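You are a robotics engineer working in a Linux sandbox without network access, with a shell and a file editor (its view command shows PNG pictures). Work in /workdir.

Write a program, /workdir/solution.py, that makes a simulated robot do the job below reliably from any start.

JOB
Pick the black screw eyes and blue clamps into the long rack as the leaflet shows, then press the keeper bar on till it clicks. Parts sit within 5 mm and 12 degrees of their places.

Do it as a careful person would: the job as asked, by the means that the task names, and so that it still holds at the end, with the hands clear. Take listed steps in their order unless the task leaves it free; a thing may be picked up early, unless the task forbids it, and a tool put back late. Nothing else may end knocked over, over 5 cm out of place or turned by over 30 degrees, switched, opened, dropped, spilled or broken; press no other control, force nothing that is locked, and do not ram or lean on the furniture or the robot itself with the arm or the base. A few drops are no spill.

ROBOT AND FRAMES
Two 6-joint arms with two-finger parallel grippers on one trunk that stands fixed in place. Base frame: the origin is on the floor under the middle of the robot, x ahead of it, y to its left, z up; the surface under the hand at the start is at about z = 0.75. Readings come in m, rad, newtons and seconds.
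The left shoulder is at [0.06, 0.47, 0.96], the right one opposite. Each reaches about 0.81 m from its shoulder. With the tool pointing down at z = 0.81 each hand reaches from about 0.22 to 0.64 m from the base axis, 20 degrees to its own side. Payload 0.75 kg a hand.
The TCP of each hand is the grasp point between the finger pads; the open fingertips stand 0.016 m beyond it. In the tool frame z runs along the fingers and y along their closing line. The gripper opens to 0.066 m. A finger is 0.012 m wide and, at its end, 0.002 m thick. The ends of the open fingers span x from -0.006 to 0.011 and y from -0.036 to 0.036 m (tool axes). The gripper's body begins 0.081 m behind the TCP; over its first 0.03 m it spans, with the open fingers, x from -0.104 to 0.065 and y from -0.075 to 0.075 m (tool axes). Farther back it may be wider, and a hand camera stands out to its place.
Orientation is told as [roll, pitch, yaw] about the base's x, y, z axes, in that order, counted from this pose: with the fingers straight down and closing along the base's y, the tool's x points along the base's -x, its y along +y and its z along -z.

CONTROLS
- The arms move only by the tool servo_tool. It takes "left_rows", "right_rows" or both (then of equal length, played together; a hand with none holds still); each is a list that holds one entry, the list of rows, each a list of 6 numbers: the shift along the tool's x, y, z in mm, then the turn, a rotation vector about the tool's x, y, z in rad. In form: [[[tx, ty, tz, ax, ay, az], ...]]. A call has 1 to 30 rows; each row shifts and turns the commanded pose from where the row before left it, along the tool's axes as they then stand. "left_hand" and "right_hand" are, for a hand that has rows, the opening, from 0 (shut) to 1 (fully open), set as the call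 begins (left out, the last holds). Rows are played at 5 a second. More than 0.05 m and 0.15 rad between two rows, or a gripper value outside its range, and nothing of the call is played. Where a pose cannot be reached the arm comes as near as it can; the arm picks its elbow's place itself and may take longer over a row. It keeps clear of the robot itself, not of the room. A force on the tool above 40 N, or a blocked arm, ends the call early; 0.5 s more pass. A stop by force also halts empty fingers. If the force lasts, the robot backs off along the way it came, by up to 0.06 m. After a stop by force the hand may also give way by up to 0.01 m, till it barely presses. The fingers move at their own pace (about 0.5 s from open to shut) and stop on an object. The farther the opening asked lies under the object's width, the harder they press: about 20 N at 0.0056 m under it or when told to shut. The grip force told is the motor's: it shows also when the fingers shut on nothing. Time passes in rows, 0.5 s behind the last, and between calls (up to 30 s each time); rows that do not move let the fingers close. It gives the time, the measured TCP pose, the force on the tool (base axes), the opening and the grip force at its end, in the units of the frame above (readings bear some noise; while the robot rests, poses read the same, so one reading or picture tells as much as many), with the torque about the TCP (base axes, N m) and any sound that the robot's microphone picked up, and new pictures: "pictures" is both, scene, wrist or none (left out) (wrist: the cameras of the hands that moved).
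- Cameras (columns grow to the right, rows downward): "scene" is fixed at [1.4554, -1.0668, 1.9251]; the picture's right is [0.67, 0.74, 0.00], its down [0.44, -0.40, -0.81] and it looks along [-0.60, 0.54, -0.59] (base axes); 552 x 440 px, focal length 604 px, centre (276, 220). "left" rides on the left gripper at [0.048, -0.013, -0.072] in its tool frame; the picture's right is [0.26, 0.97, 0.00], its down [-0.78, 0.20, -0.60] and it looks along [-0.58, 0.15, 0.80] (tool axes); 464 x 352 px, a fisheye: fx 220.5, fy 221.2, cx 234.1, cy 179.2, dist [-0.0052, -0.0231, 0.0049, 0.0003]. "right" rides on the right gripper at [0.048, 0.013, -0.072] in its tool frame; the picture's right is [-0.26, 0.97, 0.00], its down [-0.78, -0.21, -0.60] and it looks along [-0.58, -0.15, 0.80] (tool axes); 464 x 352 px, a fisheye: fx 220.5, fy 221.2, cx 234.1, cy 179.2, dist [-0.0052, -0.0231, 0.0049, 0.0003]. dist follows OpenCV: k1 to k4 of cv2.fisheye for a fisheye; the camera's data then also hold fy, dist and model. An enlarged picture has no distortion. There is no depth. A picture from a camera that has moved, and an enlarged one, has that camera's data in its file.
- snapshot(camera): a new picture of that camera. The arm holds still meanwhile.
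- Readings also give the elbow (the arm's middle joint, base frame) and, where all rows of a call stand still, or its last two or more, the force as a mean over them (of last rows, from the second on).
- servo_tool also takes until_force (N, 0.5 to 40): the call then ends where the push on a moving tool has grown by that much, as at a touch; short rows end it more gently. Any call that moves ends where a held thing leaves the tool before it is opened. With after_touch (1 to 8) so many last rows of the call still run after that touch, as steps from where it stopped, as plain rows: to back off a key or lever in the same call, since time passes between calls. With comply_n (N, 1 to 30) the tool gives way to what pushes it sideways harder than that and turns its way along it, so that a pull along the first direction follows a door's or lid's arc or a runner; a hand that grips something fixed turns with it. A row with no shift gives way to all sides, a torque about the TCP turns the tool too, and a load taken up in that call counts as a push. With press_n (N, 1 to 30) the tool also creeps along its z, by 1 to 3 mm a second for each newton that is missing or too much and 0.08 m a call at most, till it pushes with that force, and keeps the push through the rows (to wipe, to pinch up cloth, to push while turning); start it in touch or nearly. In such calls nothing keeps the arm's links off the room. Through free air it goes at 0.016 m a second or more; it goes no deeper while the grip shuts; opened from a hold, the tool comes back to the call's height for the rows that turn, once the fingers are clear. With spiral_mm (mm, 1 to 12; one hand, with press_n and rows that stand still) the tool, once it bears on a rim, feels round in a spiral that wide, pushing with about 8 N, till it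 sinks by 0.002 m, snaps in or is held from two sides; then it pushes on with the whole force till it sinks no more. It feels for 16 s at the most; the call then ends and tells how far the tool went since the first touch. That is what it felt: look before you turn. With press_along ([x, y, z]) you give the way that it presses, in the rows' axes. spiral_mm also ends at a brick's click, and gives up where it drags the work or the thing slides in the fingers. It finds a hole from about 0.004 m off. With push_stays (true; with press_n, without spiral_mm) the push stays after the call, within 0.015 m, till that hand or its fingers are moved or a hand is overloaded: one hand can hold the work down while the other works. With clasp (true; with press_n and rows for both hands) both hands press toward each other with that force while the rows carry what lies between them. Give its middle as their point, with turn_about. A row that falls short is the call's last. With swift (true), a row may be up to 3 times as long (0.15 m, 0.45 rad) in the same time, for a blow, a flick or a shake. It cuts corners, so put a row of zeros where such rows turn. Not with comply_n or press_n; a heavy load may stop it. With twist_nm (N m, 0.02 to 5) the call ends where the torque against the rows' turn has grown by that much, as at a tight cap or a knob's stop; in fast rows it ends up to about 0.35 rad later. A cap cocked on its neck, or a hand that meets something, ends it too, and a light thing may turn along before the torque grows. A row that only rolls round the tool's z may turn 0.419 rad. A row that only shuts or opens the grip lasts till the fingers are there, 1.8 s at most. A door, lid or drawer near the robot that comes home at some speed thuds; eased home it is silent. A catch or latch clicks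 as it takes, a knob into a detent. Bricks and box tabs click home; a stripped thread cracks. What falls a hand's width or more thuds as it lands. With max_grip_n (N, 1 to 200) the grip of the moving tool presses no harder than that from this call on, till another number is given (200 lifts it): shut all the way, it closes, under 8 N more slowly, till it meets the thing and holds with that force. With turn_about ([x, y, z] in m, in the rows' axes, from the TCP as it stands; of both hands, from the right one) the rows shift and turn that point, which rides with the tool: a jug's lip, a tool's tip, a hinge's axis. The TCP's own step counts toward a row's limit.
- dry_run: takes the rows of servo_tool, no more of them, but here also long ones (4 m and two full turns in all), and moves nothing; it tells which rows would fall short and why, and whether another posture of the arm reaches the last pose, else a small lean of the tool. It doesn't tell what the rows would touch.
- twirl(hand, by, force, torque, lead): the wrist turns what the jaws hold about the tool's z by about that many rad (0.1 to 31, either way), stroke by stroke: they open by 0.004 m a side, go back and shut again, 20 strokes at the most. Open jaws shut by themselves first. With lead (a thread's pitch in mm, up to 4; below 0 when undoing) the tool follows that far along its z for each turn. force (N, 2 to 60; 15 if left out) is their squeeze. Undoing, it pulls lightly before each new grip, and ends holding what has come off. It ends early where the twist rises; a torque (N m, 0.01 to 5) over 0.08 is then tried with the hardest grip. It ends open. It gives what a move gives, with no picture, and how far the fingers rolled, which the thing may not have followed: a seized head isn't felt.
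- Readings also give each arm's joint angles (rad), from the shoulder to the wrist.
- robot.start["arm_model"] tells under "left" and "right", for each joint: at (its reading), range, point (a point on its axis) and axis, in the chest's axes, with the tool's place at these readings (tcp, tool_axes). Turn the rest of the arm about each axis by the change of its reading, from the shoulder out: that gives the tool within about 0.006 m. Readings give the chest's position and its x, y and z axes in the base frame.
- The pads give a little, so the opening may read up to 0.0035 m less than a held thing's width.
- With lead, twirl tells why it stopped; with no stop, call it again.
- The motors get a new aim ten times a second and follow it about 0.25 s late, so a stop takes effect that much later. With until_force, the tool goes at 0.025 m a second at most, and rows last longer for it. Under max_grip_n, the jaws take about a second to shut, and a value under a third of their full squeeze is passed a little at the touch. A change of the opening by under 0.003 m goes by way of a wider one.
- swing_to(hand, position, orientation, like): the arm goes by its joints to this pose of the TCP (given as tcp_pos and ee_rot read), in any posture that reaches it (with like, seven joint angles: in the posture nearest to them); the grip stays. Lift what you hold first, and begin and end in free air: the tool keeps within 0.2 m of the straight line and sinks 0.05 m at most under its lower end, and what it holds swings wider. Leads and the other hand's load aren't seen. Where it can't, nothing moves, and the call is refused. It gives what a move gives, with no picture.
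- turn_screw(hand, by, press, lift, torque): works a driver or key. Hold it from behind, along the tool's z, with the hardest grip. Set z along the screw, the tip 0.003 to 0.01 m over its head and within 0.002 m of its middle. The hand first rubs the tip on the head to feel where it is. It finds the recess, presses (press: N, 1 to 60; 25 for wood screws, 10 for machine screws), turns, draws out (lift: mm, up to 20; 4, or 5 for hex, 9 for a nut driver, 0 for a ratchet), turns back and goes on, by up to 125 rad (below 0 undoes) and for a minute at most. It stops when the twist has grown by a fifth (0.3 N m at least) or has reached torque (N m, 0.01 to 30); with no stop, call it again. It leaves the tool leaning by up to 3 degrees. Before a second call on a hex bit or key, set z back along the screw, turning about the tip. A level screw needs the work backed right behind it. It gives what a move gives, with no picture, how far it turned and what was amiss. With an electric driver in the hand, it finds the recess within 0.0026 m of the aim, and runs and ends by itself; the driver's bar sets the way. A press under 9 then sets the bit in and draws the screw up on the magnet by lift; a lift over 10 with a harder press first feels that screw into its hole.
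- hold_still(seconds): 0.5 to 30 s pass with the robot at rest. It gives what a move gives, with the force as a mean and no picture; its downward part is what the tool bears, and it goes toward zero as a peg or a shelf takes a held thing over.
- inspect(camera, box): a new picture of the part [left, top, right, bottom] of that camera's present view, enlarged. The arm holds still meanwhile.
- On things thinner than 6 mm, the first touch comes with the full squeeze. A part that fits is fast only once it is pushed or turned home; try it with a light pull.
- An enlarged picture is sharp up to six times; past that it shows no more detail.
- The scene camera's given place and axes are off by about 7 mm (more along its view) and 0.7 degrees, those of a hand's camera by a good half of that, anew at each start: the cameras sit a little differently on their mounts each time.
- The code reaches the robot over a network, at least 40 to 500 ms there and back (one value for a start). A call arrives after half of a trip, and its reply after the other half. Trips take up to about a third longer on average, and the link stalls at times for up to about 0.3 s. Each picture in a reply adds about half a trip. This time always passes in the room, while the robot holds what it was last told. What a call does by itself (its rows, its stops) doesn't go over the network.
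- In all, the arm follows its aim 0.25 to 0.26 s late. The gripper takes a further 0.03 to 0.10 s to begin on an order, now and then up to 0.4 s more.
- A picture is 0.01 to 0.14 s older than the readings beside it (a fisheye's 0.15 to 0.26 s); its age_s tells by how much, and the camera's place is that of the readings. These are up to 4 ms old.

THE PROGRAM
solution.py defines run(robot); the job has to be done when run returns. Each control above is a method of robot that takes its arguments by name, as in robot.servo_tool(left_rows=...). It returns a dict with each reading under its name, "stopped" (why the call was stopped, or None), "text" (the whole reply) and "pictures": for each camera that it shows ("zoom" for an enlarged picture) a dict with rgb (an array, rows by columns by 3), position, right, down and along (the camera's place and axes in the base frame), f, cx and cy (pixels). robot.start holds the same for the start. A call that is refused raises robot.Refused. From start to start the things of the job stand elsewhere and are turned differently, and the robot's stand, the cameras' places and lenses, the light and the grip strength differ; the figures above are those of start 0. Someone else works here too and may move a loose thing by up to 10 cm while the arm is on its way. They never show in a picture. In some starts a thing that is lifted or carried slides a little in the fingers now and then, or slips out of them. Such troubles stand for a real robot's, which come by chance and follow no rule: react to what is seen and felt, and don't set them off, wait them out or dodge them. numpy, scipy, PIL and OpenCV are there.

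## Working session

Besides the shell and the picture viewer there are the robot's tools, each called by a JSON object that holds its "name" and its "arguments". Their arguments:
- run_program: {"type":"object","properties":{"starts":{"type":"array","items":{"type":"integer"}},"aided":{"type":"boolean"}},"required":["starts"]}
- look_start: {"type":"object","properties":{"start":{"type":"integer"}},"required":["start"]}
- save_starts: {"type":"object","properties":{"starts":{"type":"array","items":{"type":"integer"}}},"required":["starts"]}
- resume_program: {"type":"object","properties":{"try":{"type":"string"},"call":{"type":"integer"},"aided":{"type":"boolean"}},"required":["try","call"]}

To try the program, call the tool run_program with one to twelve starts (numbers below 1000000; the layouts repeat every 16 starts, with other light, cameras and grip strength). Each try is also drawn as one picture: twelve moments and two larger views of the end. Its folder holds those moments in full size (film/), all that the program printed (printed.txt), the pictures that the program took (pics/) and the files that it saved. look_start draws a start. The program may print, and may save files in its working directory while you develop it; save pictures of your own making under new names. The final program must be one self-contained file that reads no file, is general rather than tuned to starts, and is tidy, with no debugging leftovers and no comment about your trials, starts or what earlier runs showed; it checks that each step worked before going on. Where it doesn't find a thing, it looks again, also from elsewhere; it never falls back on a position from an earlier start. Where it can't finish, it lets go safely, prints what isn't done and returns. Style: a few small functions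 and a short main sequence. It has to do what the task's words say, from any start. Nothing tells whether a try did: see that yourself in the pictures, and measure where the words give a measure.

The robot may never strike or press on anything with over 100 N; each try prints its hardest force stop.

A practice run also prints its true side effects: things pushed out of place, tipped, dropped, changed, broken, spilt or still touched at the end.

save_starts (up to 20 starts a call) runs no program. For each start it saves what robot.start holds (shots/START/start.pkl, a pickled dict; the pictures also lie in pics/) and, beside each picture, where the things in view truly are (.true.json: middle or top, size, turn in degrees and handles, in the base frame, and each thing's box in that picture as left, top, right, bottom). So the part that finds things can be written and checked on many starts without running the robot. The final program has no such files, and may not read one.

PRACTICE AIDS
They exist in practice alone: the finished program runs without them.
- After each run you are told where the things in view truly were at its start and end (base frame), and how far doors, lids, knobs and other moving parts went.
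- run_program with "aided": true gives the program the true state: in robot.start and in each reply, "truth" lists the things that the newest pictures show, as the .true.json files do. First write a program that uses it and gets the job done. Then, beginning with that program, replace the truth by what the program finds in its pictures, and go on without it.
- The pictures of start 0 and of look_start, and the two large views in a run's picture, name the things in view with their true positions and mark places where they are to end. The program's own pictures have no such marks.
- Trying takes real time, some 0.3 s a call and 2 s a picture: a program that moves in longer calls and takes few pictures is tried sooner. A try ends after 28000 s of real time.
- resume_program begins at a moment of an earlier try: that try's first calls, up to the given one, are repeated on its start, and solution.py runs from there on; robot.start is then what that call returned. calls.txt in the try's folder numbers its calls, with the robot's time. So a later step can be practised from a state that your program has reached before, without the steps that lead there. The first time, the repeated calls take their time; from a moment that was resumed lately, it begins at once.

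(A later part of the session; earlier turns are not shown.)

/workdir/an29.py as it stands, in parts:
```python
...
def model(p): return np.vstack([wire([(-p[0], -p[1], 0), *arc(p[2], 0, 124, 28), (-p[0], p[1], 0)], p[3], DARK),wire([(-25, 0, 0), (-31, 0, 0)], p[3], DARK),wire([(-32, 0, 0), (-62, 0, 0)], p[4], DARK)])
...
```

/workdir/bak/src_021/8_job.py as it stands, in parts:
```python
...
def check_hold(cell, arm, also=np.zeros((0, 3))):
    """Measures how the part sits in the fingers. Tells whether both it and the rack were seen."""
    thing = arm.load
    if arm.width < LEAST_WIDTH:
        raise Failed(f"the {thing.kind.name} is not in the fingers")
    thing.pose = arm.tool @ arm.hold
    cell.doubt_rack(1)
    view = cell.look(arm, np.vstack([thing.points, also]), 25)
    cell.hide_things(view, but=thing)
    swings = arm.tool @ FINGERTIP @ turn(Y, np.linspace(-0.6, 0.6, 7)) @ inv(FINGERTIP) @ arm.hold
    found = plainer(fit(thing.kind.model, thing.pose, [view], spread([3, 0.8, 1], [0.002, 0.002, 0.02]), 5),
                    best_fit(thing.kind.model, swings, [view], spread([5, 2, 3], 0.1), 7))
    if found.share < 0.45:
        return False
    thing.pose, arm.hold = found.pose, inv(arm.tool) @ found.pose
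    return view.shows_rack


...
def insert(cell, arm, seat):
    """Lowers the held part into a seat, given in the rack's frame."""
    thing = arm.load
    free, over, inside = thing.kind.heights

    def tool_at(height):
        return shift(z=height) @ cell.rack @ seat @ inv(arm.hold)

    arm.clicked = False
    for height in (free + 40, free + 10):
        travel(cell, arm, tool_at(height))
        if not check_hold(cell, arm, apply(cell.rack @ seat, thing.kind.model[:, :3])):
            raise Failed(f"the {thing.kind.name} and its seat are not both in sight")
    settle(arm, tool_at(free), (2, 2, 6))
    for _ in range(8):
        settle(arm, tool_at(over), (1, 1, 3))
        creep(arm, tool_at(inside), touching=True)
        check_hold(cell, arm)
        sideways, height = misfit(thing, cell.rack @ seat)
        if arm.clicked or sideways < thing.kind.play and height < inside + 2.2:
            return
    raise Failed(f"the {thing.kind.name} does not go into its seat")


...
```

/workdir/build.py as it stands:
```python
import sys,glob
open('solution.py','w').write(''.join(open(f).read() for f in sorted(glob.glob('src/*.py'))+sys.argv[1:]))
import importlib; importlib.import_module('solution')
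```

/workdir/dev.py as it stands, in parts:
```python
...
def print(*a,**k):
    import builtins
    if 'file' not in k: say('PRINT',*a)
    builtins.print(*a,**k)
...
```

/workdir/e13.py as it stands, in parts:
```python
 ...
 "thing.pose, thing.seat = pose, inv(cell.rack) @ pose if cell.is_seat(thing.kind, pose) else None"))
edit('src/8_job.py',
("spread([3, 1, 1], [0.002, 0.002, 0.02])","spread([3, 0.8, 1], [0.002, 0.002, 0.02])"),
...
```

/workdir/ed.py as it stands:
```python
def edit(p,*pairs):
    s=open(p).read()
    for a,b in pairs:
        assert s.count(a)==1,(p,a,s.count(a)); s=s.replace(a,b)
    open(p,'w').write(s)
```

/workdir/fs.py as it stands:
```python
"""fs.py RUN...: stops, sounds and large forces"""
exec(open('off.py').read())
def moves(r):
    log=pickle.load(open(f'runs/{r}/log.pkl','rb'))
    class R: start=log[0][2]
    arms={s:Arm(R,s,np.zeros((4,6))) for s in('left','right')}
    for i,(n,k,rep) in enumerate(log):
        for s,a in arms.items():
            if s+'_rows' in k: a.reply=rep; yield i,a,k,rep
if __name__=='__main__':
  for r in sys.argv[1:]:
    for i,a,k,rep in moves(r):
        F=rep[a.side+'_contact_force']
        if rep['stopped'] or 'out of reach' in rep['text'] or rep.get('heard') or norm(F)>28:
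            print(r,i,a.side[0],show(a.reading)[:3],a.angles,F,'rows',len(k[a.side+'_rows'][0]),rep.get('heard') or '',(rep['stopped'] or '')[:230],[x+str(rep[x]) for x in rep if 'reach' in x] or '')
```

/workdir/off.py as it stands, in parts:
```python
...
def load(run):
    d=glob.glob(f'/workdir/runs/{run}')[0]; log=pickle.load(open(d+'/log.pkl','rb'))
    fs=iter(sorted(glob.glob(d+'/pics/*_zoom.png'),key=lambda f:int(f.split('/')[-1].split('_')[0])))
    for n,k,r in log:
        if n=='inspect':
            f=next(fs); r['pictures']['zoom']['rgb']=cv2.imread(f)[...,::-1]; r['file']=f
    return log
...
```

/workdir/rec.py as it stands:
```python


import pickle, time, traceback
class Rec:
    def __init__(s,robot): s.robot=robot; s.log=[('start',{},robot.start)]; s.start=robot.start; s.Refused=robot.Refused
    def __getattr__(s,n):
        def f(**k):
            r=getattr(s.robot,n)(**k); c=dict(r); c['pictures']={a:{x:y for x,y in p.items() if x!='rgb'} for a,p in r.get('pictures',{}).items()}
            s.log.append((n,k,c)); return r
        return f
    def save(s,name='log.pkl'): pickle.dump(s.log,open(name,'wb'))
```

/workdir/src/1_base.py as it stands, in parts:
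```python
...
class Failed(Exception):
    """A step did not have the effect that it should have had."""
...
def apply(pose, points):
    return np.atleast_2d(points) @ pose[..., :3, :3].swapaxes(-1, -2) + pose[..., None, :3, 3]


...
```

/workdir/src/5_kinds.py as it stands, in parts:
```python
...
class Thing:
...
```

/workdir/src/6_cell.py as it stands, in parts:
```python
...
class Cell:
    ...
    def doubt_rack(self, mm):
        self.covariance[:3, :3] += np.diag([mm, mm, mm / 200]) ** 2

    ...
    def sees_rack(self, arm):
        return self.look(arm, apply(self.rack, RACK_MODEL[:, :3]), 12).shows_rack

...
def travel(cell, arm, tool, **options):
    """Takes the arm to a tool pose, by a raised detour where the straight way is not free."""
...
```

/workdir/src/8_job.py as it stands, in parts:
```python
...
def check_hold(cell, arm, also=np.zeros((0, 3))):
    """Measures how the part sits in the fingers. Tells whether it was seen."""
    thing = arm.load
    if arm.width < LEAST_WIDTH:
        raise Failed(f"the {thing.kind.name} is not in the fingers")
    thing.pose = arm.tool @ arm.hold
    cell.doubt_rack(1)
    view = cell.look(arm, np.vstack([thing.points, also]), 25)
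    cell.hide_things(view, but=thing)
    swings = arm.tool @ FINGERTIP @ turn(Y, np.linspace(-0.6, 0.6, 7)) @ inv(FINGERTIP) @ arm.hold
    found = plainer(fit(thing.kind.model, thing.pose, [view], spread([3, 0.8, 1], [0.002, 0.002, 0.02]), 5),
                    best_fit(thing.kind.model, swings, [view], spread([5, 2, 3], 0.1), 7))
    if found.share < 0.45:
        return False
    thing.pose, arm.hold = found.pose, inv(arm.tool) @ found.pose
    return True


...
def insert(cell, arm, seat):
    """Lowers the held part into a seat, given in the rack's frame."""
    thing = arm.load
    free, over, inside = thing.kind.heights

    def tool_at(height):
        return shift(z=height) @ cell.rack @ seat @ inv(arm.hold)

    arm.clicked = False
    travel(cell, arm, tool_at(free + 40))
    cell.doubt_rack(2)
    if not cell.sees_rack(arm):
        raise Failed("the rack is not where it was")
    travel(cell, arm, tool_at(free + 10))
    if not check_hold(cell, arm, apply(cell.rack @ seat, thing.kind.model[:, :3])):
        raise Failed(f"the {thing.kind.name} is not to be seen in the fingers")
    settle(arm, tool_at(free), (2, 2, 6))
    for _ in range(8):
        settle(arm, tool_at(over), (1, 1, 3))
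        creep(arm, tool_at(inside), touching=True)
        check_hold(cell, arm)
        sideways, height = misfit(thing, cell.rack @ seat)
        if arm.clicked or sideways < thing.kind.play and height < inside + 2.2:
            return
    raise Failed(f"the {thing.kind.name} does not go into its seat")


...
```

```bash
cd /workdir && grep -v "settle" tmp/mock3.txt | grep -B5 "PRINT Setback: the rack" | cut -c1-150; grep -h "learn" runs/021_*/out.txt | grep False | awk '{print $6,$7}' | sort -t n -k2 -n | tr '\n' ';' | cut -c1-2500
```

```text
[320]  plan_with plan 0.0 L grip<8.0 0.0 -4.0|0.0 0.0 -0.0> to<413.2 218.3 815.0|90.1 0.0 0.0> 
[320]  insert L <26.0 88.0 48.0|90.0 0.0 0.0>
[322]   learn L 3 False n84 s0.45 [0. 0. 0.]
[322]   insert FAILED the rack is not where it was
[322]  transfer FAILED the rack is not where it was
[322] PRINT Setback: the rack is not where it was.
--
[385]  plan_with plan 0.3 L grip<8.0 0.0 -3.1|-0.0 -10.0 -0.0> to<413.4 218.2 815.0|90.0 0.0 0.0> 
[385]  insert L <26.0 88.0 48.0|90.0 0.0 0.0>
[387]   learn L 3 False n68 s0.42 [0. 0. 0.]
[387]   insert FAILED the rack is not where it was
[387]  transfer FAILED the rack is not where it was
[387] PRINT Setback: the rack is not where it was.
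n97 s0.48;n216 s0.51;n323 s0.48;
```

```bash
cd /workdir && export OMP_NUM_THREADS=1 && python - <<'E'
from ed import edit
edit('src/8_job.py',('''Tells whether it was seen."""''','''Tells whether both it and the rack were seen."""'''),
('''inv(arm.tool) @ found.pose
    return True
''','''inv(arm.tool) @ found.pose
    return view.shows_rack
'''),('''    travel(cell, arm, tool_at(free + 40))
    cell.doubt_rack(2)
    if not cell.sees_rack(arm):
        raise Failed("the rack is not where it was")
    travel(cell, arm, tool_at(free + 10))
    if not check_hold(cell, arm, apply(cell.rack @ seat, thing.kind.model[:, :3])):
        raise Failed(f"the {thing.kind.name} is not to be seen in the fingers")
''','''    for height in (free + 40, free + 10):
        travel(cell, arm, tool_at(height))
        if not check_hold(cell, arm, Thing(thing.kind, cell.rack @ seat).points) and not cell.sees_rack(arm):
            raise Failed("the rack is not where it was")
'''))
E
(python mock.py 3 > tmp/m0 2>&1 & python mock.py 8 rack > tmp/m1 2>&1; wait); cat tmp/m0 tmp/m1; python build.py rec.py dev.py; cp -r src bak/src_022
```

```text
Setback: the blue clamp sits askew in the fingers.
The rack is filled and the keeper bar is on.
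3 calls 333 cpu 42
Setback: the rack is not where it was.
The rack is filled and the keeper bar is on.
8 calls 399 cpu 50
```

{"name": "run_program", "arguments": {"starts": [58,60,62,63,64,65,67,68,71,74,79,87], "aided": true}}

```text
start 58: the program ran to its end; ended at 614 s after 341 calls; force stops 0; side effects: none; picture: runs/022_start58/film.png
truly, at the start (base frame, m): peg rack middle [0.388, 0.08, 0.789], turned -90.0 degrees; black screw eye middle [0.381, 0.308, 0.764], turned -15.0 degrees; black screw eye middle [0.297, 0.29, 0.764], turned 99.0 degrees; black screw eye middle [0.21, -0.09, 0.753], turned 82.0 degrees; blue spring clamp middle [0.225, 0.036, 0.756], turned -82.0 degrees; blue spring clamp middle [0.264, 0.146, 0.767], turned -89.0 degrees; blue spring clamp middle [0.296, 0.06, 0.767], turned -105.0 degrees; keeper bar middle [0.425, 0.0, 0.775], turned -90.0 degrees; clamp lever middle [0.281, 0.064, 0.767], turned to -0.0 degrees (shut 0.0, open 27.0); clamp lever middle [0.209, 0.033, 0.756], turned to -0.0 degrees (shut 0.0, open 27.0); test pad middle [0.34, 0.08, 0.755], turned -90.0 degrees; clamp lever middle [0.248, 0.145, 0.767], turned to -0.0 degrees (shut 0.0, open 27.0); clamp tray middle [0.512, 0.31, 0.766], turned -90.0 degrees; eye tray middle [0.512, 0.465, 0.766], turned -90.0 degrees; spring clamp middle [0.647, -0.059, 0.796], turned 60.0 degrees
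truly, at the end (base frame, m): peg rack middle [0.386, 0.08, 0.789], turned -90.0 degrees; black screw eye middle [0.389, 0.216, 0.778], turned 179.0 degrees; black screw eye middle [0.386, 0.169, 0.778], turned 179.0 degrees; black screw eye middle [0.39, 0.12, 0.778], turned 179.0 degrees; blue spring clamp middle [0.37, -0.041, 0.773], turned 0.0 degrees; blue spring clamp middle [0.37, 0.067, 0.773], turned 0.0 degrees; blue spring clamp middle [0.369, 0.013, 0.773], turned 0.0 degrees; keeper bar middle [0.412, 0.168, 0.815], turned -90.0 degrees; rack leaflet middle [0.329, -0.477, 0.883], turned -90.0 degrees
truly, parts that move: clamp lever turns from 0 (shut) to 27 (open) degrees: -0 at the start, -0 to -0 on the way, -0 at the end; clamp lever turns from 0 (shut) to 27 (open) degrees: -0 at the start, -0 to -0 on the way, -0 at the end; clamp lever turns from 0 (shut) to 27 (open) degrees: -0 at the start, -0 to -0 on the way, -0 at the end; clamp lever turns from 0 (shut) to 27 (open) degrees: -0 at the start, -0 to -0 on the way, -0 at the end; clamp lever turns from 0 (shut) to 27 (open) degrees: -0 at the start, -0 to -0 on the way, -0 at the end; clamp lever turns from 0 (shut) to 27 (open) degrees: -0 at the start, -0 to -0 on the way, -0 at the end; clamp lever turns from 0 (shut) to 27 (open) degrees: -0 at the start, -0 to -0 on the way, -0 at the end; clamp lever turns from 0 (shut) to 27 (open) degrees: -0 at the start, -0 to -0 on the way, -0 at the end
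The rack is filled and the keeper bar is on.

start 60: the program ran to its end; ended at 745 s after 430 calls; force stops 0; side effects: none; picture: runs/022_start60/film.png
truly, at the start (base frame, m): peg rack middle [0.538, 0.13, 0.789], turned -90.0 degrees; black screw eye middle [0.414, 0.116, 0.764], turned -21.0 degrees; black screw eye middle [0.391, 0.301, 0.764], turned -98.0 degrees; black screw eye middle [0.488, -0.146, 0.764], turned -176.0 degrees; blue spring clamp middle [0.366, -0.098, 0.752], turned 103.0 degrees; blue spring clamp middle [0.395, 0.394, 0.767], turned 7.0 degrees; blue spring clamp middle [0.513, -0.085, 0.767], turned -100.0 degrees; keeper bar middle [0.575, 0.05, 0.775], turned -90.0 degrees; clamp lever middle [0.365, -0.093, 0.767], turned to -0.0 degrees (shut 0.0, open 27.0); clamp lever middle [0.498, -0.083, 0.767], turned to -0.0 degrees (shut 0.0, open 27.0); clamp lever middle [0.398, 0.379, 0.767], turned to -0.0 degrees (shut 0.0, open 27.0); test pad middle [0.49, 0.13, 0.755], turned -90.0 degrees; rack leaflet middle [0.497, -0.423, 0.883], turned -99.0 degrees; clamp tray middle [0.662, 0.36, 0.766], turned -90.0 degrees
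truly, at the end (base frame, m): peg rack middle [0.537, 0.13, 0.789], turned -89.0 degrees; black screw eye middle [0.537, 0.171, 0.778], turned -180.0 degrees; black screw eye middle [0.538, 0.218, 0.778], turned 180.0 degrees; black screw eye middle [0.535, 0.264, 0.778], turned -178.0 degrees; blue spring clamp middle [0.52, 0.008, 0.773], turned 1.0 degrees; blue spring clamp middle [0.518, 0.118, 0.773], turned 1.0 degrees; blue spring clamp middle [0.521, 0.061, 0.773], turned 0.0 degrees; keeper bar middle [0.561, 0.218, 0.815], turned -89.0 degrees; rack leaflet middle [0.497, -0.423, 0.883], turned -99.0 degrees
truly, parts that move: clamp lever turns from 0 (shut) to 27 (open) degrees: -0 at the start, -0 to -0 on the way, -0 at the end; clamp lever turns from 0 (shut) to 27 (open) degrees: -0 at the start, -0 to -0 on the way, -0 at the end; clamp lever turns from 0 (shut) to 27 (open) degrees: -0 at the start, -0 to -0 on the way, -0 at the end; clamp lever turns from 0 (shut) to 27 (open) degrees: -0 at the start, -0 to -0 on the way, -0 at the end; clamp lever turns from 0 (shut) to 27 (open) degrees: -0 at the start, -0 to -0 on the way, -0 at the end; clamp lever turns from 0 (shut) to 27 (open) degrees: -0 at the start, -0 to -0 on the way, -0 at the end; clamp lever turns from 0 (shut) to 27 (open) degrees: -0 at the start, -0 to -0 on the way, -0 at the end; clamp lever turns from 0 (shut) to 27 (open) degrees: -0 at the start, -0 to -0 on the way, -0 at the end
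The rack is filled and the keeper bar is on.

start 62: the program ran to its end; ended at 698 s after 442 calls; force stops 0; side effects: none; picture: runs/022_start62/film.png
truly, at the start (base frame, m): peg rack middle [0.421, 0.005, 0.789], turned -89.0 degrees; black screw eye middle [0.339, 0.288, 0.763], turned -88.0 degrees; black screw eye middle [0.414, 0.281, 0.764], turned 109.0 degrees; black screw eye middle [0.319, -0.006, 0.764], turned 60.0 degrees; blue spring clamp middle [0.267, -0.175, 0.767], turned 88.0 degrees; blue spring clamp middle [0.273, 0.083, 0.767], turned -148.0 degrees; blue spring clamp middle [0.341, -0.228, 0.767], turned -47.0 degrees; keeper bar middle [0.459, -0.075, 0.775], turned -89.0 degrees; clamp lever middle [0.33, -0.24, 0.767], turned to -0.0 degrees (shut 0.0, open 27.0); clamp lever middle [0.283, -0.174, 0.767], turned to -0.0 degrees (shut 0.0, open 27.0); clamp lever middle [0.264, 0.096, 0.767], turned to -0.0 degrees (shut 0.0, open 27.0); test pad middle [0.373, 0.004, 0.755], turned -89.0 degrees; clamp tray middle [0.562, 0.21, 0.766], turned -90.0 degrees; screw eye middle [0.696, -0.267, 0.793], turned -75.0 degrees; spring clamp middle [0.697, -0.16, 0.796], turned 60.0 degrees; clamp lever middle [0.712, -0.167, 0.796], turned to -0.0 degrees (shut 0.0, open 27.0)
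truly, at the end (base frame, m): peg rack middle [0.421, 0.005, 0.789], turned -89.0 degrees; black screw eye middle [0.42, 0.094, 0.778], turned -179.0 degrees; black screw eye middle [0.42, 0.14, 0.778], turned 180.0 degrees; black screw eye middle [0.421, 0.047, 0.778], turned -180.0 degrees; blue spring clamp middle [0.407, -0.117, 0.773], turned 0.0 degrees; blue spring clamp middle [0.404, -0.01, 0.773], turned 0.0 degrees; blue spring clamp middle [0.405, -0.062, 0.773], turned 0.0 degrees; keeper bar middle [0.445, 0.093, 0.815], turned 91.0 degrees; rack leaflet middle [0.383, -0.575, 0.883], turned -85.0 degrees
truly, parts that move: clamp lever turns from 0 (shut) to 27 (open) degrees: -0 at the start, -0 to -0 on the way, -0 at the end; clamp lever turns from 0 (shut) to 27 (open) degrees: -0 at the start, -0 to -0 on the way, -0 at the end; clamp lever turns from 0 (shut) to 27 (open) degrees: -0 at the start, -0 to -0 on the way, -0 at the end; clamp lever turns from 0 (shut) to 27 (open) degrees: -0 at the start, -0 to -0 on the way, -0 at the end; clamp lever turns from 0 (shut) to 27 (open) degrees: -0 at the start, -0 to -0 on the way, -0 at the end; clamp lever turns from 0 (shut) to 27 (open) degrees: -0 at the start, -0 to -0 on the way, -0 at the end; clamp lever turns from 0 (shut) to 27 (open) degrees: -0 at the start, -0 to -0 on the way, -0 at the end; clamp lever turns from 0 (shut) to 27 (open) degrees: -0 at the start, -0 to -0 on the way, -0 at the end
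Setback: the blue clamp does not go into its seat.
The rack is filled and the keeper bar is on.

start 63: the program ran to its end; ended at 570 s after 333 calls; force stops 0; side effects: none; picture: runs/022_start63/film.png
truly, at the start (base frame, m): peg rack middle [0.388, 0.077, 0.789], turned -91.0 degrees; black screw eye middle [0.29, 0.302, 0.764], turned -170.0 degrees; black screw eye middle [0.277, 0.172, 0.764], turned -94.0 degrees; black screw eye middle [0.225, -0.074, 0.764], turned -113.0 degrees; blue spring clamp middle [0.302, -0.112, 0.767], turned -2.0 degrees; blue spring clamp middle [0.388, 0.291, 0.767], turned -1.0 degrees; blue spring clamp middle [0.246, -0.202, 0.767], turned 103.0 degrees; keeper bar middle [0.423, -0.05, 0.775], turned -90.0 degrees; clamp lever middle [0.302, -0.128, 0.767], turned to -0.0 degrees (shut 0.0, open 27.0); clamp lever middle [0.261, -0.198, 0.767], turned to -0.0 degrees (shut 0.0, open 27.0); test pad middle [0.34, 0.03, 0.755], turned -90.0 degrees; clamp lever middle [0.389, 0.275, 0.767], turned to -0.0 degrees (shut 0.0, open 27.0); spring clamp middle [0.647, -0.109, 0.796], turned 60.0 degrees; screw eye middle [0.646, -0.216, 0.793], turned -74.0 degrees; clamp lever middle [0.662, -0.117, 0.796], turned to -0.0 degrees (shut 0.0, open 27.0); rack leaflet middle [0.325, -0.491, 0.883], turned -89.0 degrees
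truly, at the end (base frame, m): peg rack middle [0.388, 0.077, 0.789], turned -91.0 degrees; black screw eye middle [0.392, 0.165, 0.778], turned 178.0 degrees; black screw eye middle [0.392, 0.211, 0.778], turned 178.0 degrees; black screw eye middle [0.389, 0.119, 0.778], turned 179.0 degrees; blue spring clamp middle [0.371, 0.008, 0.773], turned 0.0 degrees; blue spring clamp middle [0.371, 0.065, 0.773], turned -1.0 degrees; blue spring clamp middle [0.37, -0.045, 0.773], turned 0.0 degrees; keeper bar middle [0.415, 0.164, 0.815], turned 90.0 degrees; rack leaflet middle [0.325, -0.491, 0.883], turned -89.0 degrees
truly, parts that move: clamp lever turns from 0 (shut) to 27 (open) degrees: -0 at the start, -0 to -0 on the way, -0 at the end; clamp lever turns from 0 (shut) to 27 (open) degrees: -0 at the start, -0 to -0 on the way, -0 at the end; clamp lever turns from 0 (shut) to 27 (open) degrees: -0 at the start, -0 to -0 on the way, -0 at the end; clamp lever turns from 0 (shut) to 27 (open) degrees: -0 at the start, -0 to -0 on the way, -0 at the end; clamp lever turns from 0 (shut) to 27 (open) degrees: -0 at the start, -0 to -0 on the way, -0 at the end; clamp lever turns from 0 (shut) to 27 (open) degrees: -0 at the start, -0 to -0 on the way, -0 at the end; clamp lever turns from 0 (shut) to 27 (open) degrees: -0 at the start, -0 to -0 on the way, -0 at the end; clamp lever turns from 0 (shut) to 27 (open) degrees: -0 at the start, -0 to -0 on the way, -0 at the end
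The rack is filled and the keeper bar is on.

start 64: the program ran to its end; ended at 542 s after 326 calls; force stops 0; side effects: none; picture: runs/022_start64/film.png
truly, at the start (base frame, m): peg rack middle [0.377, 0.132, 0.789], turned -91.0 degrees; black screw eye middle [0.321, 0.417, 0.764], turned 160.0 degrees; black screw eye middle [0.235, 0.326, 0.764], turned 9.0 degrees; black screw eye middle [0.292, 0.032, 0.764], turned 91.0 degrees; blue spring clamp middle [0.262, -0.141, 0.767], turned 89.0 degrees; blue spring clamp middle [0.233, 0.138, 0.767], turned 0.0 degrees; blue spring clamp middle [0.408, -0.124, 0.767], turned -45.0 degrees; keeper bar middle [0.412, 0.051, 0.775], turned -91.0 degrees; clamp lever middle [0.397, -0.135, 0.767], turned to -0.0 degrees (shut 0.0, open 27.0); clamp lever middle [0.278, -0.14, 0.767], turned to -0.0 degrees (shut 0.0, open 27.0); test pad middle [0.329, 0.133, 0.755], turned -91.0 degrees; clamp tray middle [0.512, 0.36, 0.766], turned -90.0 degrees; clamp lever middle [0.234, 0.122, 0.767], turned to -0.0 degrees (shut 0.0, open 27.0); screw eye middle [0.646, -0.116, 0.793], turned -74.0 degrees; spring clamp middle [0.647, -0.009, 0.796], turned 60.0 degrees; eye tray middle [0.512, 0.515, 0.766], turned -90.0 degrees
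truly, at the end (base frame, m): peg rack middle [0.375, 0.131, 0.789], turned -91.0 degrees; black screw eye middle [0.381, 0.267, 0.778], turned 177.0 degrees; black screw eye middle [0.378, 0.173, 0.778], turned 178.0 degrees; black screw eye middle [0.379, 0.22, 0.778], turned 177.0 degrees; blue spring clamp middle [0.356, 0.065, 0.773], turned -1.0 degrees; blue spring clamp middle [0.358, 0.119, 0.773], turned -2.0 degrees; blue spring clamp middle [0.355, 0.008, 0.773], turned -1.0 degrees; keeper bar middle [0.403, 0.219, 0.815], turned 89.0 degrees; rack leaflet middle [0.323, -0.424, 0.883], turned -86.0 degrees
truly, parts that move: clamp lever turns from 0 (shut) to 27 (open) degrees: -0 at the start, -0 to -0 on the way, -0 at the end; clamp lever turns from 0 (shut) to 27 (open) degrees: -0 at the start, -0 to -0 on the way, -0 at the end; clamp lever turns from 0 (shut) to 27 (open) degrees: -0 at the start, -0 to -0 on the way, -0 at the end; clamp lever turns from 0 (shut) to 27 (open) degrees: -0 at the start, -0 to -0 on the way, -0 at the end; clamp lever turns from 0 (shut) to 27 (open) degrees: -0 at the start, -0 to -0 on the way, -0 at the end; clamp lever turns from 0 (shut) to 27 (open) degrees: -0 at the start, -0 to -0 on the way, -0 at the end; clamp lever turns from 0 (shut) to 27 (open) degrees: -0 at the start, -0 to -0 on the way, -0 at the end; clamp lever turns from 0 (shut) to 27 (open) degrees: -0 at the start, -0 to -0 on the way, -0 at the end
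The rack is filled and the keeper bar is on.

start 65: the program ran to its end; ended at 679 s after 410 calls; force stops 0; side effects: none; picture: runs/022_start65/film.png
truly, at the start (base frame, m): peg rack middle [0.481, 0.014, 0.789], turned -91.0 degrees; black screw eye middle [0.484, 0.326, 0.759], turned -94.0 degrees; black screw eye middle [0.403, 0.321, 0.76], turned 107.0 degrees; black screw eye middle [0.398, 0.155, 0.764], turned 91.0 degrees; blue spring clamp middle [0.32, -0.165, 0.767], turned 142.0 degrees; blue spring clamp middle [0.35, 0.003, 0.767], turned 72.0 degrees; blue spring clamp middle [0.444, -0.214, 0.767], turned -67.0 degrees; keeper bar middle [0.515, -0.067, 0.775], turned -91.0 degrees; clamp lever middle [0.329, -0.152, 0.767], turned to -0.0 degrees (shut 0.0, open 27.0); clamp lever middle [0.43, -0.221, 0.767], turned to -0.0 degrees (shut 0.0, open 27.0); clamp lever middle [0.365, -0.001, 0.767], turned to -0.0 degrees (shut 0.0, open 27.0); test pad middle [0.433, 0.015, 0.755], turned -91.0 degrees; clamp tray middle [0.612, 0.26, 0.766], turned -90.0 degrees
truly, at the end (base frame, m): peg rack middle [0.479, 0.014, 0.789], turned -91.0 degrees; black screw eye middle [0.483, 0.15, 0.778], turned 178.0 degrees; black screw eye middle [0.481, 0.103, 0.778], turned 178.0 degrees; black screw eye middle [0.481, 0.056, 0.778], turned 179.0 degrees; blue spring clamp middle [0.46, -0.054, 0.773], turned -1.0 degrees; blue spring clamp middle [0.46, -0.107, 0.773], turned 1.0 degrees; blue spring clamp middle [0.462, 0.002, 0.773], turned -1.0 degrees; keeper bar middle [0.506, 0.102, 0.815], turned -91.0 degrees; rack leaflet middle [0.441, -0.535, 0.883], turned -88.0 degrees
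truly, parts that move: clamp lever turns from 0 (shut) to 27 (open) degrees: -0 at the start, -0 to -0 on the way, -0 at the end; clamp lever turns from 0 (shut) to 27 (open) degrees: -0 at the start, -0 to -0 on the way, -0 at the end; clamp lever turns from 0 (shut) to 27 (open) degrees: -0 at the start, -0 to -0 on the way, -0 at the end; clamp lever turns from 0 (shut) to 27 (open) degrees: -0 at the start, -0 to -0 on the way, -0 at the end; clamp lever turns from 0 (shut) to 27 (open) degrees: -0 at the start, -0 to -0 on the way, -0 at the end; clamp lever turns from 0 (shut) to 27 (open) degrees: -0 at the start, -0 to -0 on the way, -0 at the end; clamp lever turns from 0 (shut) to 27 (open) degrees: -0 at the start, -0 to -0 on the way, -0 at the end; clamp lever turns from 0 (shut) to 27 (open) degrees: -0 at the start, -0 to -0 on the way, -0 at the end
The rack is filled and the keeper bar is on.

start 67: the program ran to its end; ended at 547 s after 336 calls; force stops 0; side effects: none; picture: runs/022_start67/film.png
truly, at the start (base frame, m): peg rack middle [0.388, 0.13, 0.789], turned -90.0 degrees; black screw eye middle [0.327, 0.477, 0.753], turned 49.0 degrees; black screw eye middle [0.3, 0.339, 0.764], turned -174.0 degrees; black screw eye middle [0.229, 0.017, 0.764], turned 51.0 degrees; blue spring clamp middle [0.236, 0.168, 0.767], turned 169.0 degrees; blue spring clamp middle [0.207, 0.109, 0.752], turned 73.0 degrees; blue spring clamp middle [0.313, -0.106, 0.767], turned 30.0 degrees; keeper bar middle [0.425, 0.05, 0.775], turned -90.0 degrees; test pad middle [0.34, 0.13, 0.755], turned -90.0 degrees; clamp lever middle [0.322, -0.119, 0.767], turned to -0.0 degrees (shut 0.0, open 27.0); clamp lever middle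 [0.209, 0.114, 0.767], turned to -0.0 degrees (shut 0.0, open 27.0); clamp lever middle [0.238, 0.183, 0.767], turned to -0.0 degrees (shut 0.0, open 27.0); clamp tray middle [0.512, 0.36, 0.766], turned -90.0 degrees; eye tray middle [0.512, 0.515, 0.766], turned -90.0 degrees; spring clamp middle [0.647, -0.009, 0.796], turned 60.0 degrees; clamp lever middle [0.662, -0.017, 0.796], turned to -0.0 degrees (shut 0.0, open 27.0)
truly, at the end (base frame, m): peg rack middle [0.386, 0.13, 0.789], turned -90.0 degrees; black screw eye middle [0.387, 0.266, 0.778], turned 179.0 degrees; black screw eye middle [0.388, 0.218, 0.778], turned 180.0 degrees; black screw eye middle [0.388, 0.17, 0.778], turned 180.0 degrees; blue spring clamp middle [0.369, 0.118, 0.773], turned -1.0 degrees; blue spring clamp middle [0.371, 0.007, 0.773], turned 0.0 degrees; blue spring clamp middle [0.369, 0.061, 0.773], turned 0.0 degrees; keeper bar middle [0.412, 0.218, 0.815], turned -90.0 degrees; rack leaflet middle [0.332, -0.433, 0.883], turned -95.0 degrees
truly, parts that move: clamp lever turns from 0 (shut) to 27 (open) degrees: -0 at the start, -0 to -0 on the way, -0 at the end; clamp lever turns from 0 (shut) to 27 (open) degrees: -0 at the start, -0 to -0 on the way, -0 at the end; clamp lever turns from 0 (shut) to 27 (open) degrees: -0 at the start, -0 to -0 on the way, -0 at the end; clamp lever turns from 0 (shut) to 27 (open) degrees: -0 at the start, -0 to -0 on the way, -0 at the end; clamp lever turns from 0 (shut) to 27 (open) degrees: -0 at the start, -0 to -0 on the way, -0 at the end; clamp lever turns from 0 (shut) to 27 (open) degrees: -0 at the start, -0 to -0 on the way, -0 at the end; clamp lever turns from 0 (shut) to 27 (open) degrees: -0 at the start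, -0 to -0 on the way, -0 at the end; clamp lever turns from 0 (shut) to 27 (open) degrees: -0 at the start, -0 to -0 on the way, -0 at the end
The rack is filled and the keeper bar is on.

start 68: the program ran to its end; ended at 683 s after 405 calls; force stops 0; side effects: none; picture: runs/022_start68/film.png
truly, at the start (base frame, m): peg rack middle [0.438, 0.08, 0.789], turned -90.0 degrees; black screw eye middle [0.26, 0.114, 0.753], turned -86.0 degrees; black screw eye middle [0.306, 0.209, 0.764], turned 31.0 degrees; black screw eye middle [0.283, -0.1, 0.764], turned 74.0 degrees; blue spring clamp middle [0.519, -0.114, 0.756], turned -101.0 degrees; blue spring clamp middle [0.334, 0.283, 0.767], turned -162.0 degrees; blue spring clamp middle [0.295, -0.188, 0.767], turned 47.0 degrees; keeper bar middle [0.474, 0.0, 0.775], turned -90.0 degrees; clamp lever middle [0.308, -0.198, 0.767], turned to -0.0 degrees (shut 0.0, open 27.0); clamp lever middle [0.329, 0.298, 0.767], turned to -0.0 degrees (shut 0.0, open 27.0); test pad middle [0.39, 0.08, 0.755], turned -90.0 degrees; clamp lever middle [0.505, -0.113, 0.763], turned to -0.0 degrees (shut 0.0, open 27.0); rack leaflet middle [0.372, -0.46, 0.883], turned -85.0 degrees; clamp tray middle [0.562, 0.31, 0.766], turned -90.0 degrees
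truly, at the end (base frame, m): peg rack middle [0.438, 0.08, 0.789], turned -90.0 degrees; black screw eye middle [0.439, 0.121, 0.778], turned 179.0 degrees; black screw eye middle [0.439, 0.215, 0.778], turned 179.0 degrees; black screw eye middle [0.439, 0.169, 0.778], turned 179.0 degrees; blue spring clamp middle [0.421, 0.012, 0.773], turned 0.0 degrees; blue spring clamp middle [0.421, 0.067, 0.773], turned -1.0 degrees; blue spring clamp middle [0.419, -0.042, 0.773], turned 0.0 degrees; keeper bar middle [0.464, 0.168, 0.815], turned 90.0 degrees; rack leaflet middle [0.372, -0.46, 0.883], turned -85.0 degrees
truly, parts that move: clamp lever turns from 0 (shut) to 27 (open) degrees: -0 at the start, -0 to -0 on the way, -0 at the end; clamp lever turns from 0 (shut) to 27 (open) degrees: -0 at the start, -0 to -0 on the way, -0 at the end; clamp lever turns from 0 (shut) to 27 (open) degrees: -0 at the start, -0 to -0 on the way, -0 at the end; clamp lever turns from 0 (shut) to 27 (open) degrees: -0 at the start, -0 to -0 on the way, -0 at the end; clamp lever turns from 0 (shut) to 27 (open) degrees: -0 at the start, -0 to -0 on the way, -0 at the end; clamp lever turns from 0 (shut) to 27 (open) degrees: -0 at the start, -0 to -0 on the way, -0 at the end; clamp lever turns from 0 (shut) to 27 (open) degrees: -0 at the start, -0 to -0 on the way, -0 at the end; clamp lever turns from 0 (shut) to 27 (open) degrees: -0 at the start, -0 to -0 on the way, -0 at the end
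Setback: the keeper bar does not go into its seat.
The rack is filled and the keeper bar is on.

start 71: the program ran to its end; ended at 840 s after 400 calls; force stops 0; side effects: none; picture: runs/022_start71/film.png
truly, at the start (base frame, m): peg rack middle [0.448, -0.074, 0.789], turned -87.0 degrees; black screw eye middle [0.384, 0.273, 0.759], turned 155.0 degrees; black screw eye middle [0.295, 0.161, 0.764], turned -100.0 degrees; black screw eye middle [0.332, -0.089, 0.764], turned 75.0 degrees; blue spring clamp middle [0.342, -0.289, 0.767], turned -79.0 degrees; blue spring clamp middle [0.268, 0.047, 0.768], turned -96.0 degrees; blue spring clamp middle [0.275, -0.138, 0.764], turned -79.0 degrees; keeper bar middle [0.523, -0.133, 0.758], turned -93.0 degrees; clamp lever middle [0.269, 0.05, 0.752], turned to -0.0 degrees (shut 0.0, open 27.0); test pad middle [0.39, -0.02, 0.755], turned -90.0 degrees; clamp lever middle [0.327, -0.293, 0.767], turned to -0.0 degrees (shut 0.0, open 27.0); clamp lever middle [0.262, -0.14, 0.756], turned to -0.0 degrees (shut 0.0, open 27.0); clamp tray middle [0.562, 0.21, 0.766], turned -90.0 degrees; rack leaflet middle [0.399, -0.563, 0.883], turned -92.0 degrees; eye tray middle [0.562, 0.365, 0.766], turned -90.0 degrees; screw eye middle [0.696, -0.267, 0.793], turned -74.0 degrees
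truly, at the end (base frame, m): peg rack middle [0.447, -0.074, 0.789], turned -87.0 degrees; black screw eye middle [0.442, 0.061, 0.778], turned -178.0 degrees; black screw eye middle [0.445, 0.014, 0.778], turned -178.0 degrees; black screw eye middle [0.446, -0.033, 0.778], turned -178.0 degrees; blue spring clamp middle [0.436, -0.197, 0.773], turned 4.0 degrees; blue spring clamp middle [0.43, -0.089, 0.773], turned 3.0 degrees; blue spring clamp middle [0.433, -0.143, 0.773], turned 2.0 degrees; keeper bar middle [0.469, 0.016, 0.815], turned 93.0 degrees; rack leaflet middle [0.399, -0.563, 0.883], turned -92.0 degrees; clamp lever middle [0.438, -0.213, 0.773], turned to -0.0 degrees (shut 0.0, open 27.0)
truly, parts that move: clamp lever turns from 0 (shut) to 27 (open) degrees: -0 at the start, -0 to -0 on the way, -0 at the end; clamp lever turns from 0 (shut) to 27 (open) degrees: -0 at the start, -0 to -0 on the way, -0 at the end; clamp lever turns from 0 (shut) to 27 (open) degrees: -0 at the start, -0 to -0 on the way, -0 at the end; clamp lever turns from 0 (shut) to 27 (open) degrees: -0 at the start, -0 to -0 on the way, -0 at the end; clamp lever turns from 0 (shut) to 27 (open) degrees: -0 at the start, -0 to -0 on the way, -0 at the end; clamp lever turns from 0 (shut) to 27 (open) degrees: -0 at the start, -0 to -0 on the way, -0 at the end; clamp lever turns from 0 (shut) to 27 (open) degrees: -0 at the start, -0 to -0 on the way, -0 at the end; clamp lever turns from 0 (shut) to 27 (open) degrees: -0 at the start, -0 to -0 on the way, -0 at the end
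The rack is filled and the keeper bar is on.

start 74: the program ran to its end; ended at 631 s after 342 calls; force stops 0; side effects: none; picture: runs/022_start74/film.png
truly, at the start (base frame, m): peg rack middle [0.388, 0.08, 0.789], turned -90.0 degrees; black screw eye middle [0.381, 0.308, 0.764], turned -15.0 degrees; black screw eye middle [0.297, 0.29, 0.764], turned 99.0 degrees; black screw eye middle [0.21, -0.09, 0.753], turned 81.0 degrees; blue spring clamp middle [0.225, 0.036, 0.756], turned -82.0 degrees; blue spring clamp middle [0.264, 0.146, 0.767], turned -89.0 degrees; blue spring clamp middle [0.296, 0.06, 0.767], turned -105.0 degrees; keeper bar middle [0.425, 0.0, 0.775], turned -90.0 degrees; clamp lever middle [0.281, 0.064, 0.767], turned to -0.0 degrees (shut 0.0, open 27.0); test pad middle [0.34, 0.08, 0.755], turned -90.0 degrees; clamp lever middle [0.209, 0.033, 0.756], turned to -0.0 degrees (shut 0.0, open 27.0); clamp lever middle [0.249, 0.145, 0.767], turned to -0.0 degrees (shut 0.0, open 27.0); spring clamp middle [0.647, -0.06, 0.796], turned 60.0 degrees; clamp tray middle [0.512, 0.31, 0.766], turned -90.0 degrees; clamp lever middle [0.662, -0.067, 0.796], turned to -0.0 degrees (shut 0.0, open 27.0); screw eye middle [0.646, -0.167, 0.793], turned -75.0 degrees
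truly, at the end (base frame, m): peg rack middle [0.388, 0.08, 0.789], turned -90.0 degrees; black screw eye middle [0.39, 0.214, 0.778], turned 180.0 degrees; black screw eye middle [0.39, 0.168, 0.778], turned 179.0 degrees; black screw eye middle [0.388, 0.122, 0.778], turned -180.0 degrees; blue spring clamp middle [0.369, -0.043, 0.773], turned 0.0 degrees; blue spring clamp middle [0.372, 0.068, 0.773], turned 0.0 degrees; blue spring clamp middle [0.372, 0.013, 0.773], turned -1.0 degrees; keeper bar middle [0.414, 0.168, 0.815], turned -90.0 degrees; rack leaflet middle [0.328, -0.478, 0.883], turned -90.0 degrees
truly, parts that move: clamp lever turns from 0 (shut) to 27 (open) degrees: -0 at the start, -0 to -0 on the way, -0 at the end; clamp lever turns from 0 (shut) to 27 (open) degrees: -0 at the start, -0 to -0 on the way, -0 at the end; clamp lever turns from 0 (shut) to 27 (open) degrees: -0 at the start, -0 to -0 on the way, -0 at the end; clamp lever turns from 0 (shut) to 27 (open) degrees: -0 at the start, -0 to -0 on the way, -0 at the end; clamp lever turns from 0 (shut) to 27 (open) degrees: -0 at the start, -0 to -0 on the way, -0 at the end; clamp lever turns from 0 (shut) to 27 (open) degrees: -0 at the start, -0 to -0 on the way, -0 at the end; clamp lever turns from 0 (shut) to 27 (open) degrees: -0 at the start, -0 to -0 on the way, -0 at the end; clamp lever turns from 0 (shut) to 27 (open) degrees: -0 at the start, -0 to -0 on the way, -0 at the end
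The rack is filled and the keeper bar is on.

start 79: the program ran to its end; ended at 686 s after 355 calls; force stops 0; side effects: none; picture: runs/022_start79/film.png
truly, at the start (base frame, m): peg rack middle [0.388, 0.077, 0.789], turned -91.0 degrees; black screw eye middle [0.29, 0.302, 0.764], turned -170.0 degrees; black screw eye middle [0.277, 0.172, 0.764], turned -94.0 degrees; black screw eye middle [0.225, -0.074, 0.764], turned -113.0 degrees; blue spring clamp middle [0.302, -0.112, 0.767], turned -2.0 degrees; blue spring clamp middle [0.388, 0.291, 0.767], turned -1.0 degrees; blue spring clamp middle [0.246, -0.202, 0.767], turned 103.0 degrees; keeper bar middle [0.423, -0.05, 0.775], turned -90.0 degrees; clamp lever middle [0.302, -0.128, 0.767], turned to -0.0 degrees (shut 0.0, open 27.0); clamp lever middle [0.261, -0.198, 0.767], turned to -0.0 degrees (shut 0.0, open 27.0); test pad middle [0.34, 0.03, 0.755], turned -90.0 degrees; clamp lever middle [0.389, 0.275, 0.767], turned to -0.0 degrees (shut 0.0, open 27.0); clamp tray middle [0.512, 0.26, 0.766], turned -90.0 degrees; rack leaflet middle [0.325, -0.491, 0.883], turned -89.0 degrees; eye tray middle [0.512, 0.415, 0.766], turned -90.0 degrees
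truly, at the end (base frame, m): peg rack middle [0.386, 0.077, 0.789], turned -90.0 degrees; black screw eye middle [0.388, 0.166, 0.778], turned 179.0 degrees; black screw eye middle [0.388, 0.213, 0.778], turned 179.0 degrees; black screw eye middle [0.386, 0.118, 0.778], turned -180.0 degrees; blue spring clamp middle [0.369, 0.01, 0.773], turned 0.0 degrees; blue spring clamp middle [0.369, 0.064, 0.773], turned -2.0 degrees; blue spring clamp middle [0.369, -0.043, 0.773], turned 0.0 degrees; keeper bar middle [0.413, 0.165, 0.815], turned -90.0 degrees; rack leaflet middle [0.325, -0.491, 0.883], turned -89.0 degrees
truly, parts that move: clamp lever turns from 0 (shut) to 27 (open) degrees: -0 at the start, -0 to -0 on the way, -0 at the end; clamp lever turns from 0 (shut) to 27 (open) degrees: -0 at the start, -0 to -0 on the way, -0 at the end; clamp lever turns from 0 (shut) to 27 (open) degrees: -0 at the start, -0 to -0 on the way, -0 at the end; clamp lever turns from 0 (shut) to 27 (open) degrees: -0 at the start, -0 to -0 on the way, -0 at the end; clamp lever turns from 0 (shut) to 27 (open) degrees: -0 at the start, -0 to -0 on the way, -0 at the end; clamp lever turns from 0 (shut) to 27 (open) degrees: -0 at the start, -0 to -0 on the way, -0 at the end; clamp lever turns from 0 (shut) to 27 (open) degrees: -0 at the start, -0 to -0 on the way, -0 at the end; clamp lever turns from 0 (shut) to 27 (open) degrees: -0 at the start, -0 to -0 on the way, -0 at the end
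The rack is filled and the keeper bar is on.

start 87: the program ran to its end; ended at 842 s after 416 calls; force stops 0; side effects: none; picture: runs/022_start87/film.png
truly, at the start (base frame, m): peg rack middle [0.448, -0.074, 0.789], turned -87.0 degrees; black screw eye middle [0.384, 0.273, 0.759], turned 155.0 degrees; black screw eye middle [0.295, 0.161, 0.764], turned -100.0 degrees; black screw eye middle [0.332, -0.089, 0.764], turned 75.0 degrees; blue spring clamp middle [0.342, -0.289, 0.767], turned -79.0 degrees; blue spring clamp middle [0.268, 0.047, 0.768], turned -96.0 degrees; blue spring clamp middle [0.275, -0.138, 0.764], turned -79.0 degrees; keeper bar middle [0.523, -0.133, 0.758], turned -93.0 degrees; clamp lever middle [0.269, 0.05, 0.752], turned to -0.0 degrees (shut 0.0, open 27.0); test pad middle [0.39, -0.02, 0.755], turned -90.0 degrees; clamp lever middle [0.327, -0.293, 0.767], turned to -0.0 degrees (shut 0.0, open 27.0); clamp lever middle [0.262, -0.14, 0.756], turned to -0.0 degrees (shut 0.0, open 27.0); clamp tray middle [0.562, 0.21, 0.766], turned -90.0 degrees; screw eye middle [0.696, -0.267, 0.793], turned -74.0 degrees; rack leaflet middle [0.399, -0.563, 0.883], turned -92.0 degrees; spring clamp middle [0.697, -0.16, 0.796], turned 60.0 degrees
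truly, at the end (base frame, m): peg rack middle [0.447, -0.073, 0.789], turned -87.0 degrees; black screw eye middle [0.44, 0.063, 0.778], turned -176.0 degrees; black screw eye middle [0.442, 0.015, 0.778], turned -177.0 degrees; black screw eye middle [0.447, -0.033, 0.778], turned -177.0 degrees; blue spring clamp middle [0.437, -0.196, 0.773], turned 4.0 degrees; blue spring clamp middle [0.436, -0.14, 0.773], turned 3.0 degrees; blue spring clamp middle [0.43, -0.087, 0.773], turned 3.0 degrees; keeper bar middle [0.468, 0.016, 0.815], turned -86.0 degrees; rack leaflet middle [0.399, -0.563, 0.883], turned -92.0 degrees; clamp lever middle [0.438, -0.212, 0.773], turned to -0.0 degrees (shut 0.0, open 27.0)
truly, parts that move: clamp lever turns from 0 (shut) to 27 (open) degrees: -0 at the start, -0 to -0 on the way, -0 at the end; clamp lever turns from 0 (shut) to 27 (open) degrees: -0 at the start, -0 to -0 on the way, -0 at the end; clamp lever turns from 0 (shut) to 27 (open) degrees: -0 at the start, -0 to -0 on the way, -0 at the end; clamp lever turns from 0 (shut) to 27 (open) degrees: -0 at the start, -0 to -0 on the way, -0 at the end; clamp lever turns from 0 (shut) to 27 (open) degrees: -0 at the start, -0 to -0 on the way, -0 at the end; clamp lever turns from 0 (shut) to 27 (open) degrees: -0 at the start, -0 to -0 on the way, -0 at the end; clamp lever turns from 0 (shut) to 27 (open) degrees: -0 at the start, -0 to -0 on the way, -0 at the end; clamp lever turns from 0 (shut) to 27 (open) degrees: -0 at the start, -0 to -0 on the way, -0 at the end
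The rack is filled and the keeper bar is on.
```

```bash
cd /workdir; ls runs/022_start62 | head; python fs.py $(ls runs | grep 022_) | cut -c1-170 | head -70; python - <<'E'
import pickle,glob
for f in sorted(glob.glob('runs/022_*/log.pkl')):
    log=pickle.load(open(f,'rb')); S={}
    for n,k,r in log[-70:]:
        for t in r.get('truth') or []:
            if t['name'] in('black screw eye','blue spring clamp') and t['centre'][2] in (.773,.778): S[t['name'][-5:],round(t['centre'][1]*50)]=t['tilt']
    print(f[5:16],list(S.values()))
E
```

```text
calls.txt
film
film.png
log.pkl
out.txt
pics
printed.txt
solution.py
022_start58 335 l [412.2 153.3 822.9] [-0.75  0.76  1.37  0.04  0.98 -2.31] [-2.6, 1.5, 6.7] rows 8 snap  
022_start60 422 l [561.1 224.8 821.8] [-0.35  1.    0.96 -0.33  1.1   1.42] [0.7, -0.5, 8.0] rows 8 snap  
022_start62 435 l [445.5  86.7 826.7] [-0.78  1.    0.92  0.    1.21 -2.35] [-0.9, -0.2, 7.6] rows 8 snap  
022_start63 325 l [417.2 155.2 829. ] [-0.83  0.96  1.03  0.26  1.43 -2.55] [-2.6, 2.2, 11.4] rows 8 snap  
022_start64 320 l [406.8 225.1 824.8] [-0.63  0.66  1.55  0.03  0.96  1.07] [-0.7, 0.9, 11.9] rows 8 snap  
022_start65 404 l [507.9 111.6 836.5] [-0.61  0.98  0.94 -0.23  1.05  1.04] [0.8, 0.0, 7.2] rows 8 snap  
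022_start67 330 l [414.5 222.5 825.7] [-0.62  0.66  1.53  0.02  0.94  0.93] [-1.8, 0.4, 7.1] rows 8 snap  
022_start68 399 l [464.8 162.3 832.9] [-0.7   0.96  0.97  0.14  1.33 -2.31] [-1.3, 1.6, 6.9] rows 8 snap  
022_start71 393 l [468.4  20.4 830.1] [-0.78  1.16  0.6  -0.17  1.23  0.78] [3.1, -2.2, 8.6] rows 8 snap  
022_start74 336 l [413.8 163.3 824.1] [-0.73  0.75  1.39  0.04  0.97  0.85] [-3.1, 1.7, 7.4] rows 8 snap  
022_start79 349 l [413.5 172.8 826.6] [-0.58  0.66  1.58 -0.42  0.76  1.22] [1.2, -0.3, 6.4] rows 8 snap  
022_start87 409 l [468.5  20.4 829.7] [-0.78  1.16  0.61 -0.16  1.21  0.77] [-0.2, 0.4, 8.4] rows 8 snap  
022_start58 [0, 0, 0, 0, 0, 0]
022_start60 [0, 0, 0, 0, 0, 0, 0]
022_start62 [0, 0, 0, 0, 0, 0]
022_start63 [0, 0, 0, 0, 0, 0]
022_start64 [0, 0, 0, 0, 0, 0]
022_start65 [0, 0, 0, 0, 0, 0]
022_start67 [0, 0, 0, 0, 0, 0]
022_start68 [0, 0, 0, 0, 0, 0]
022_start71 [0, 0, 0, 0, 0, 0]
022_start74 [0, 0, 0, 0, 0, 0]
022_start79 [0, 0, 0, 0, 0, 0]
022_start87 [0, 0, 0, 0, 0, 0]
```

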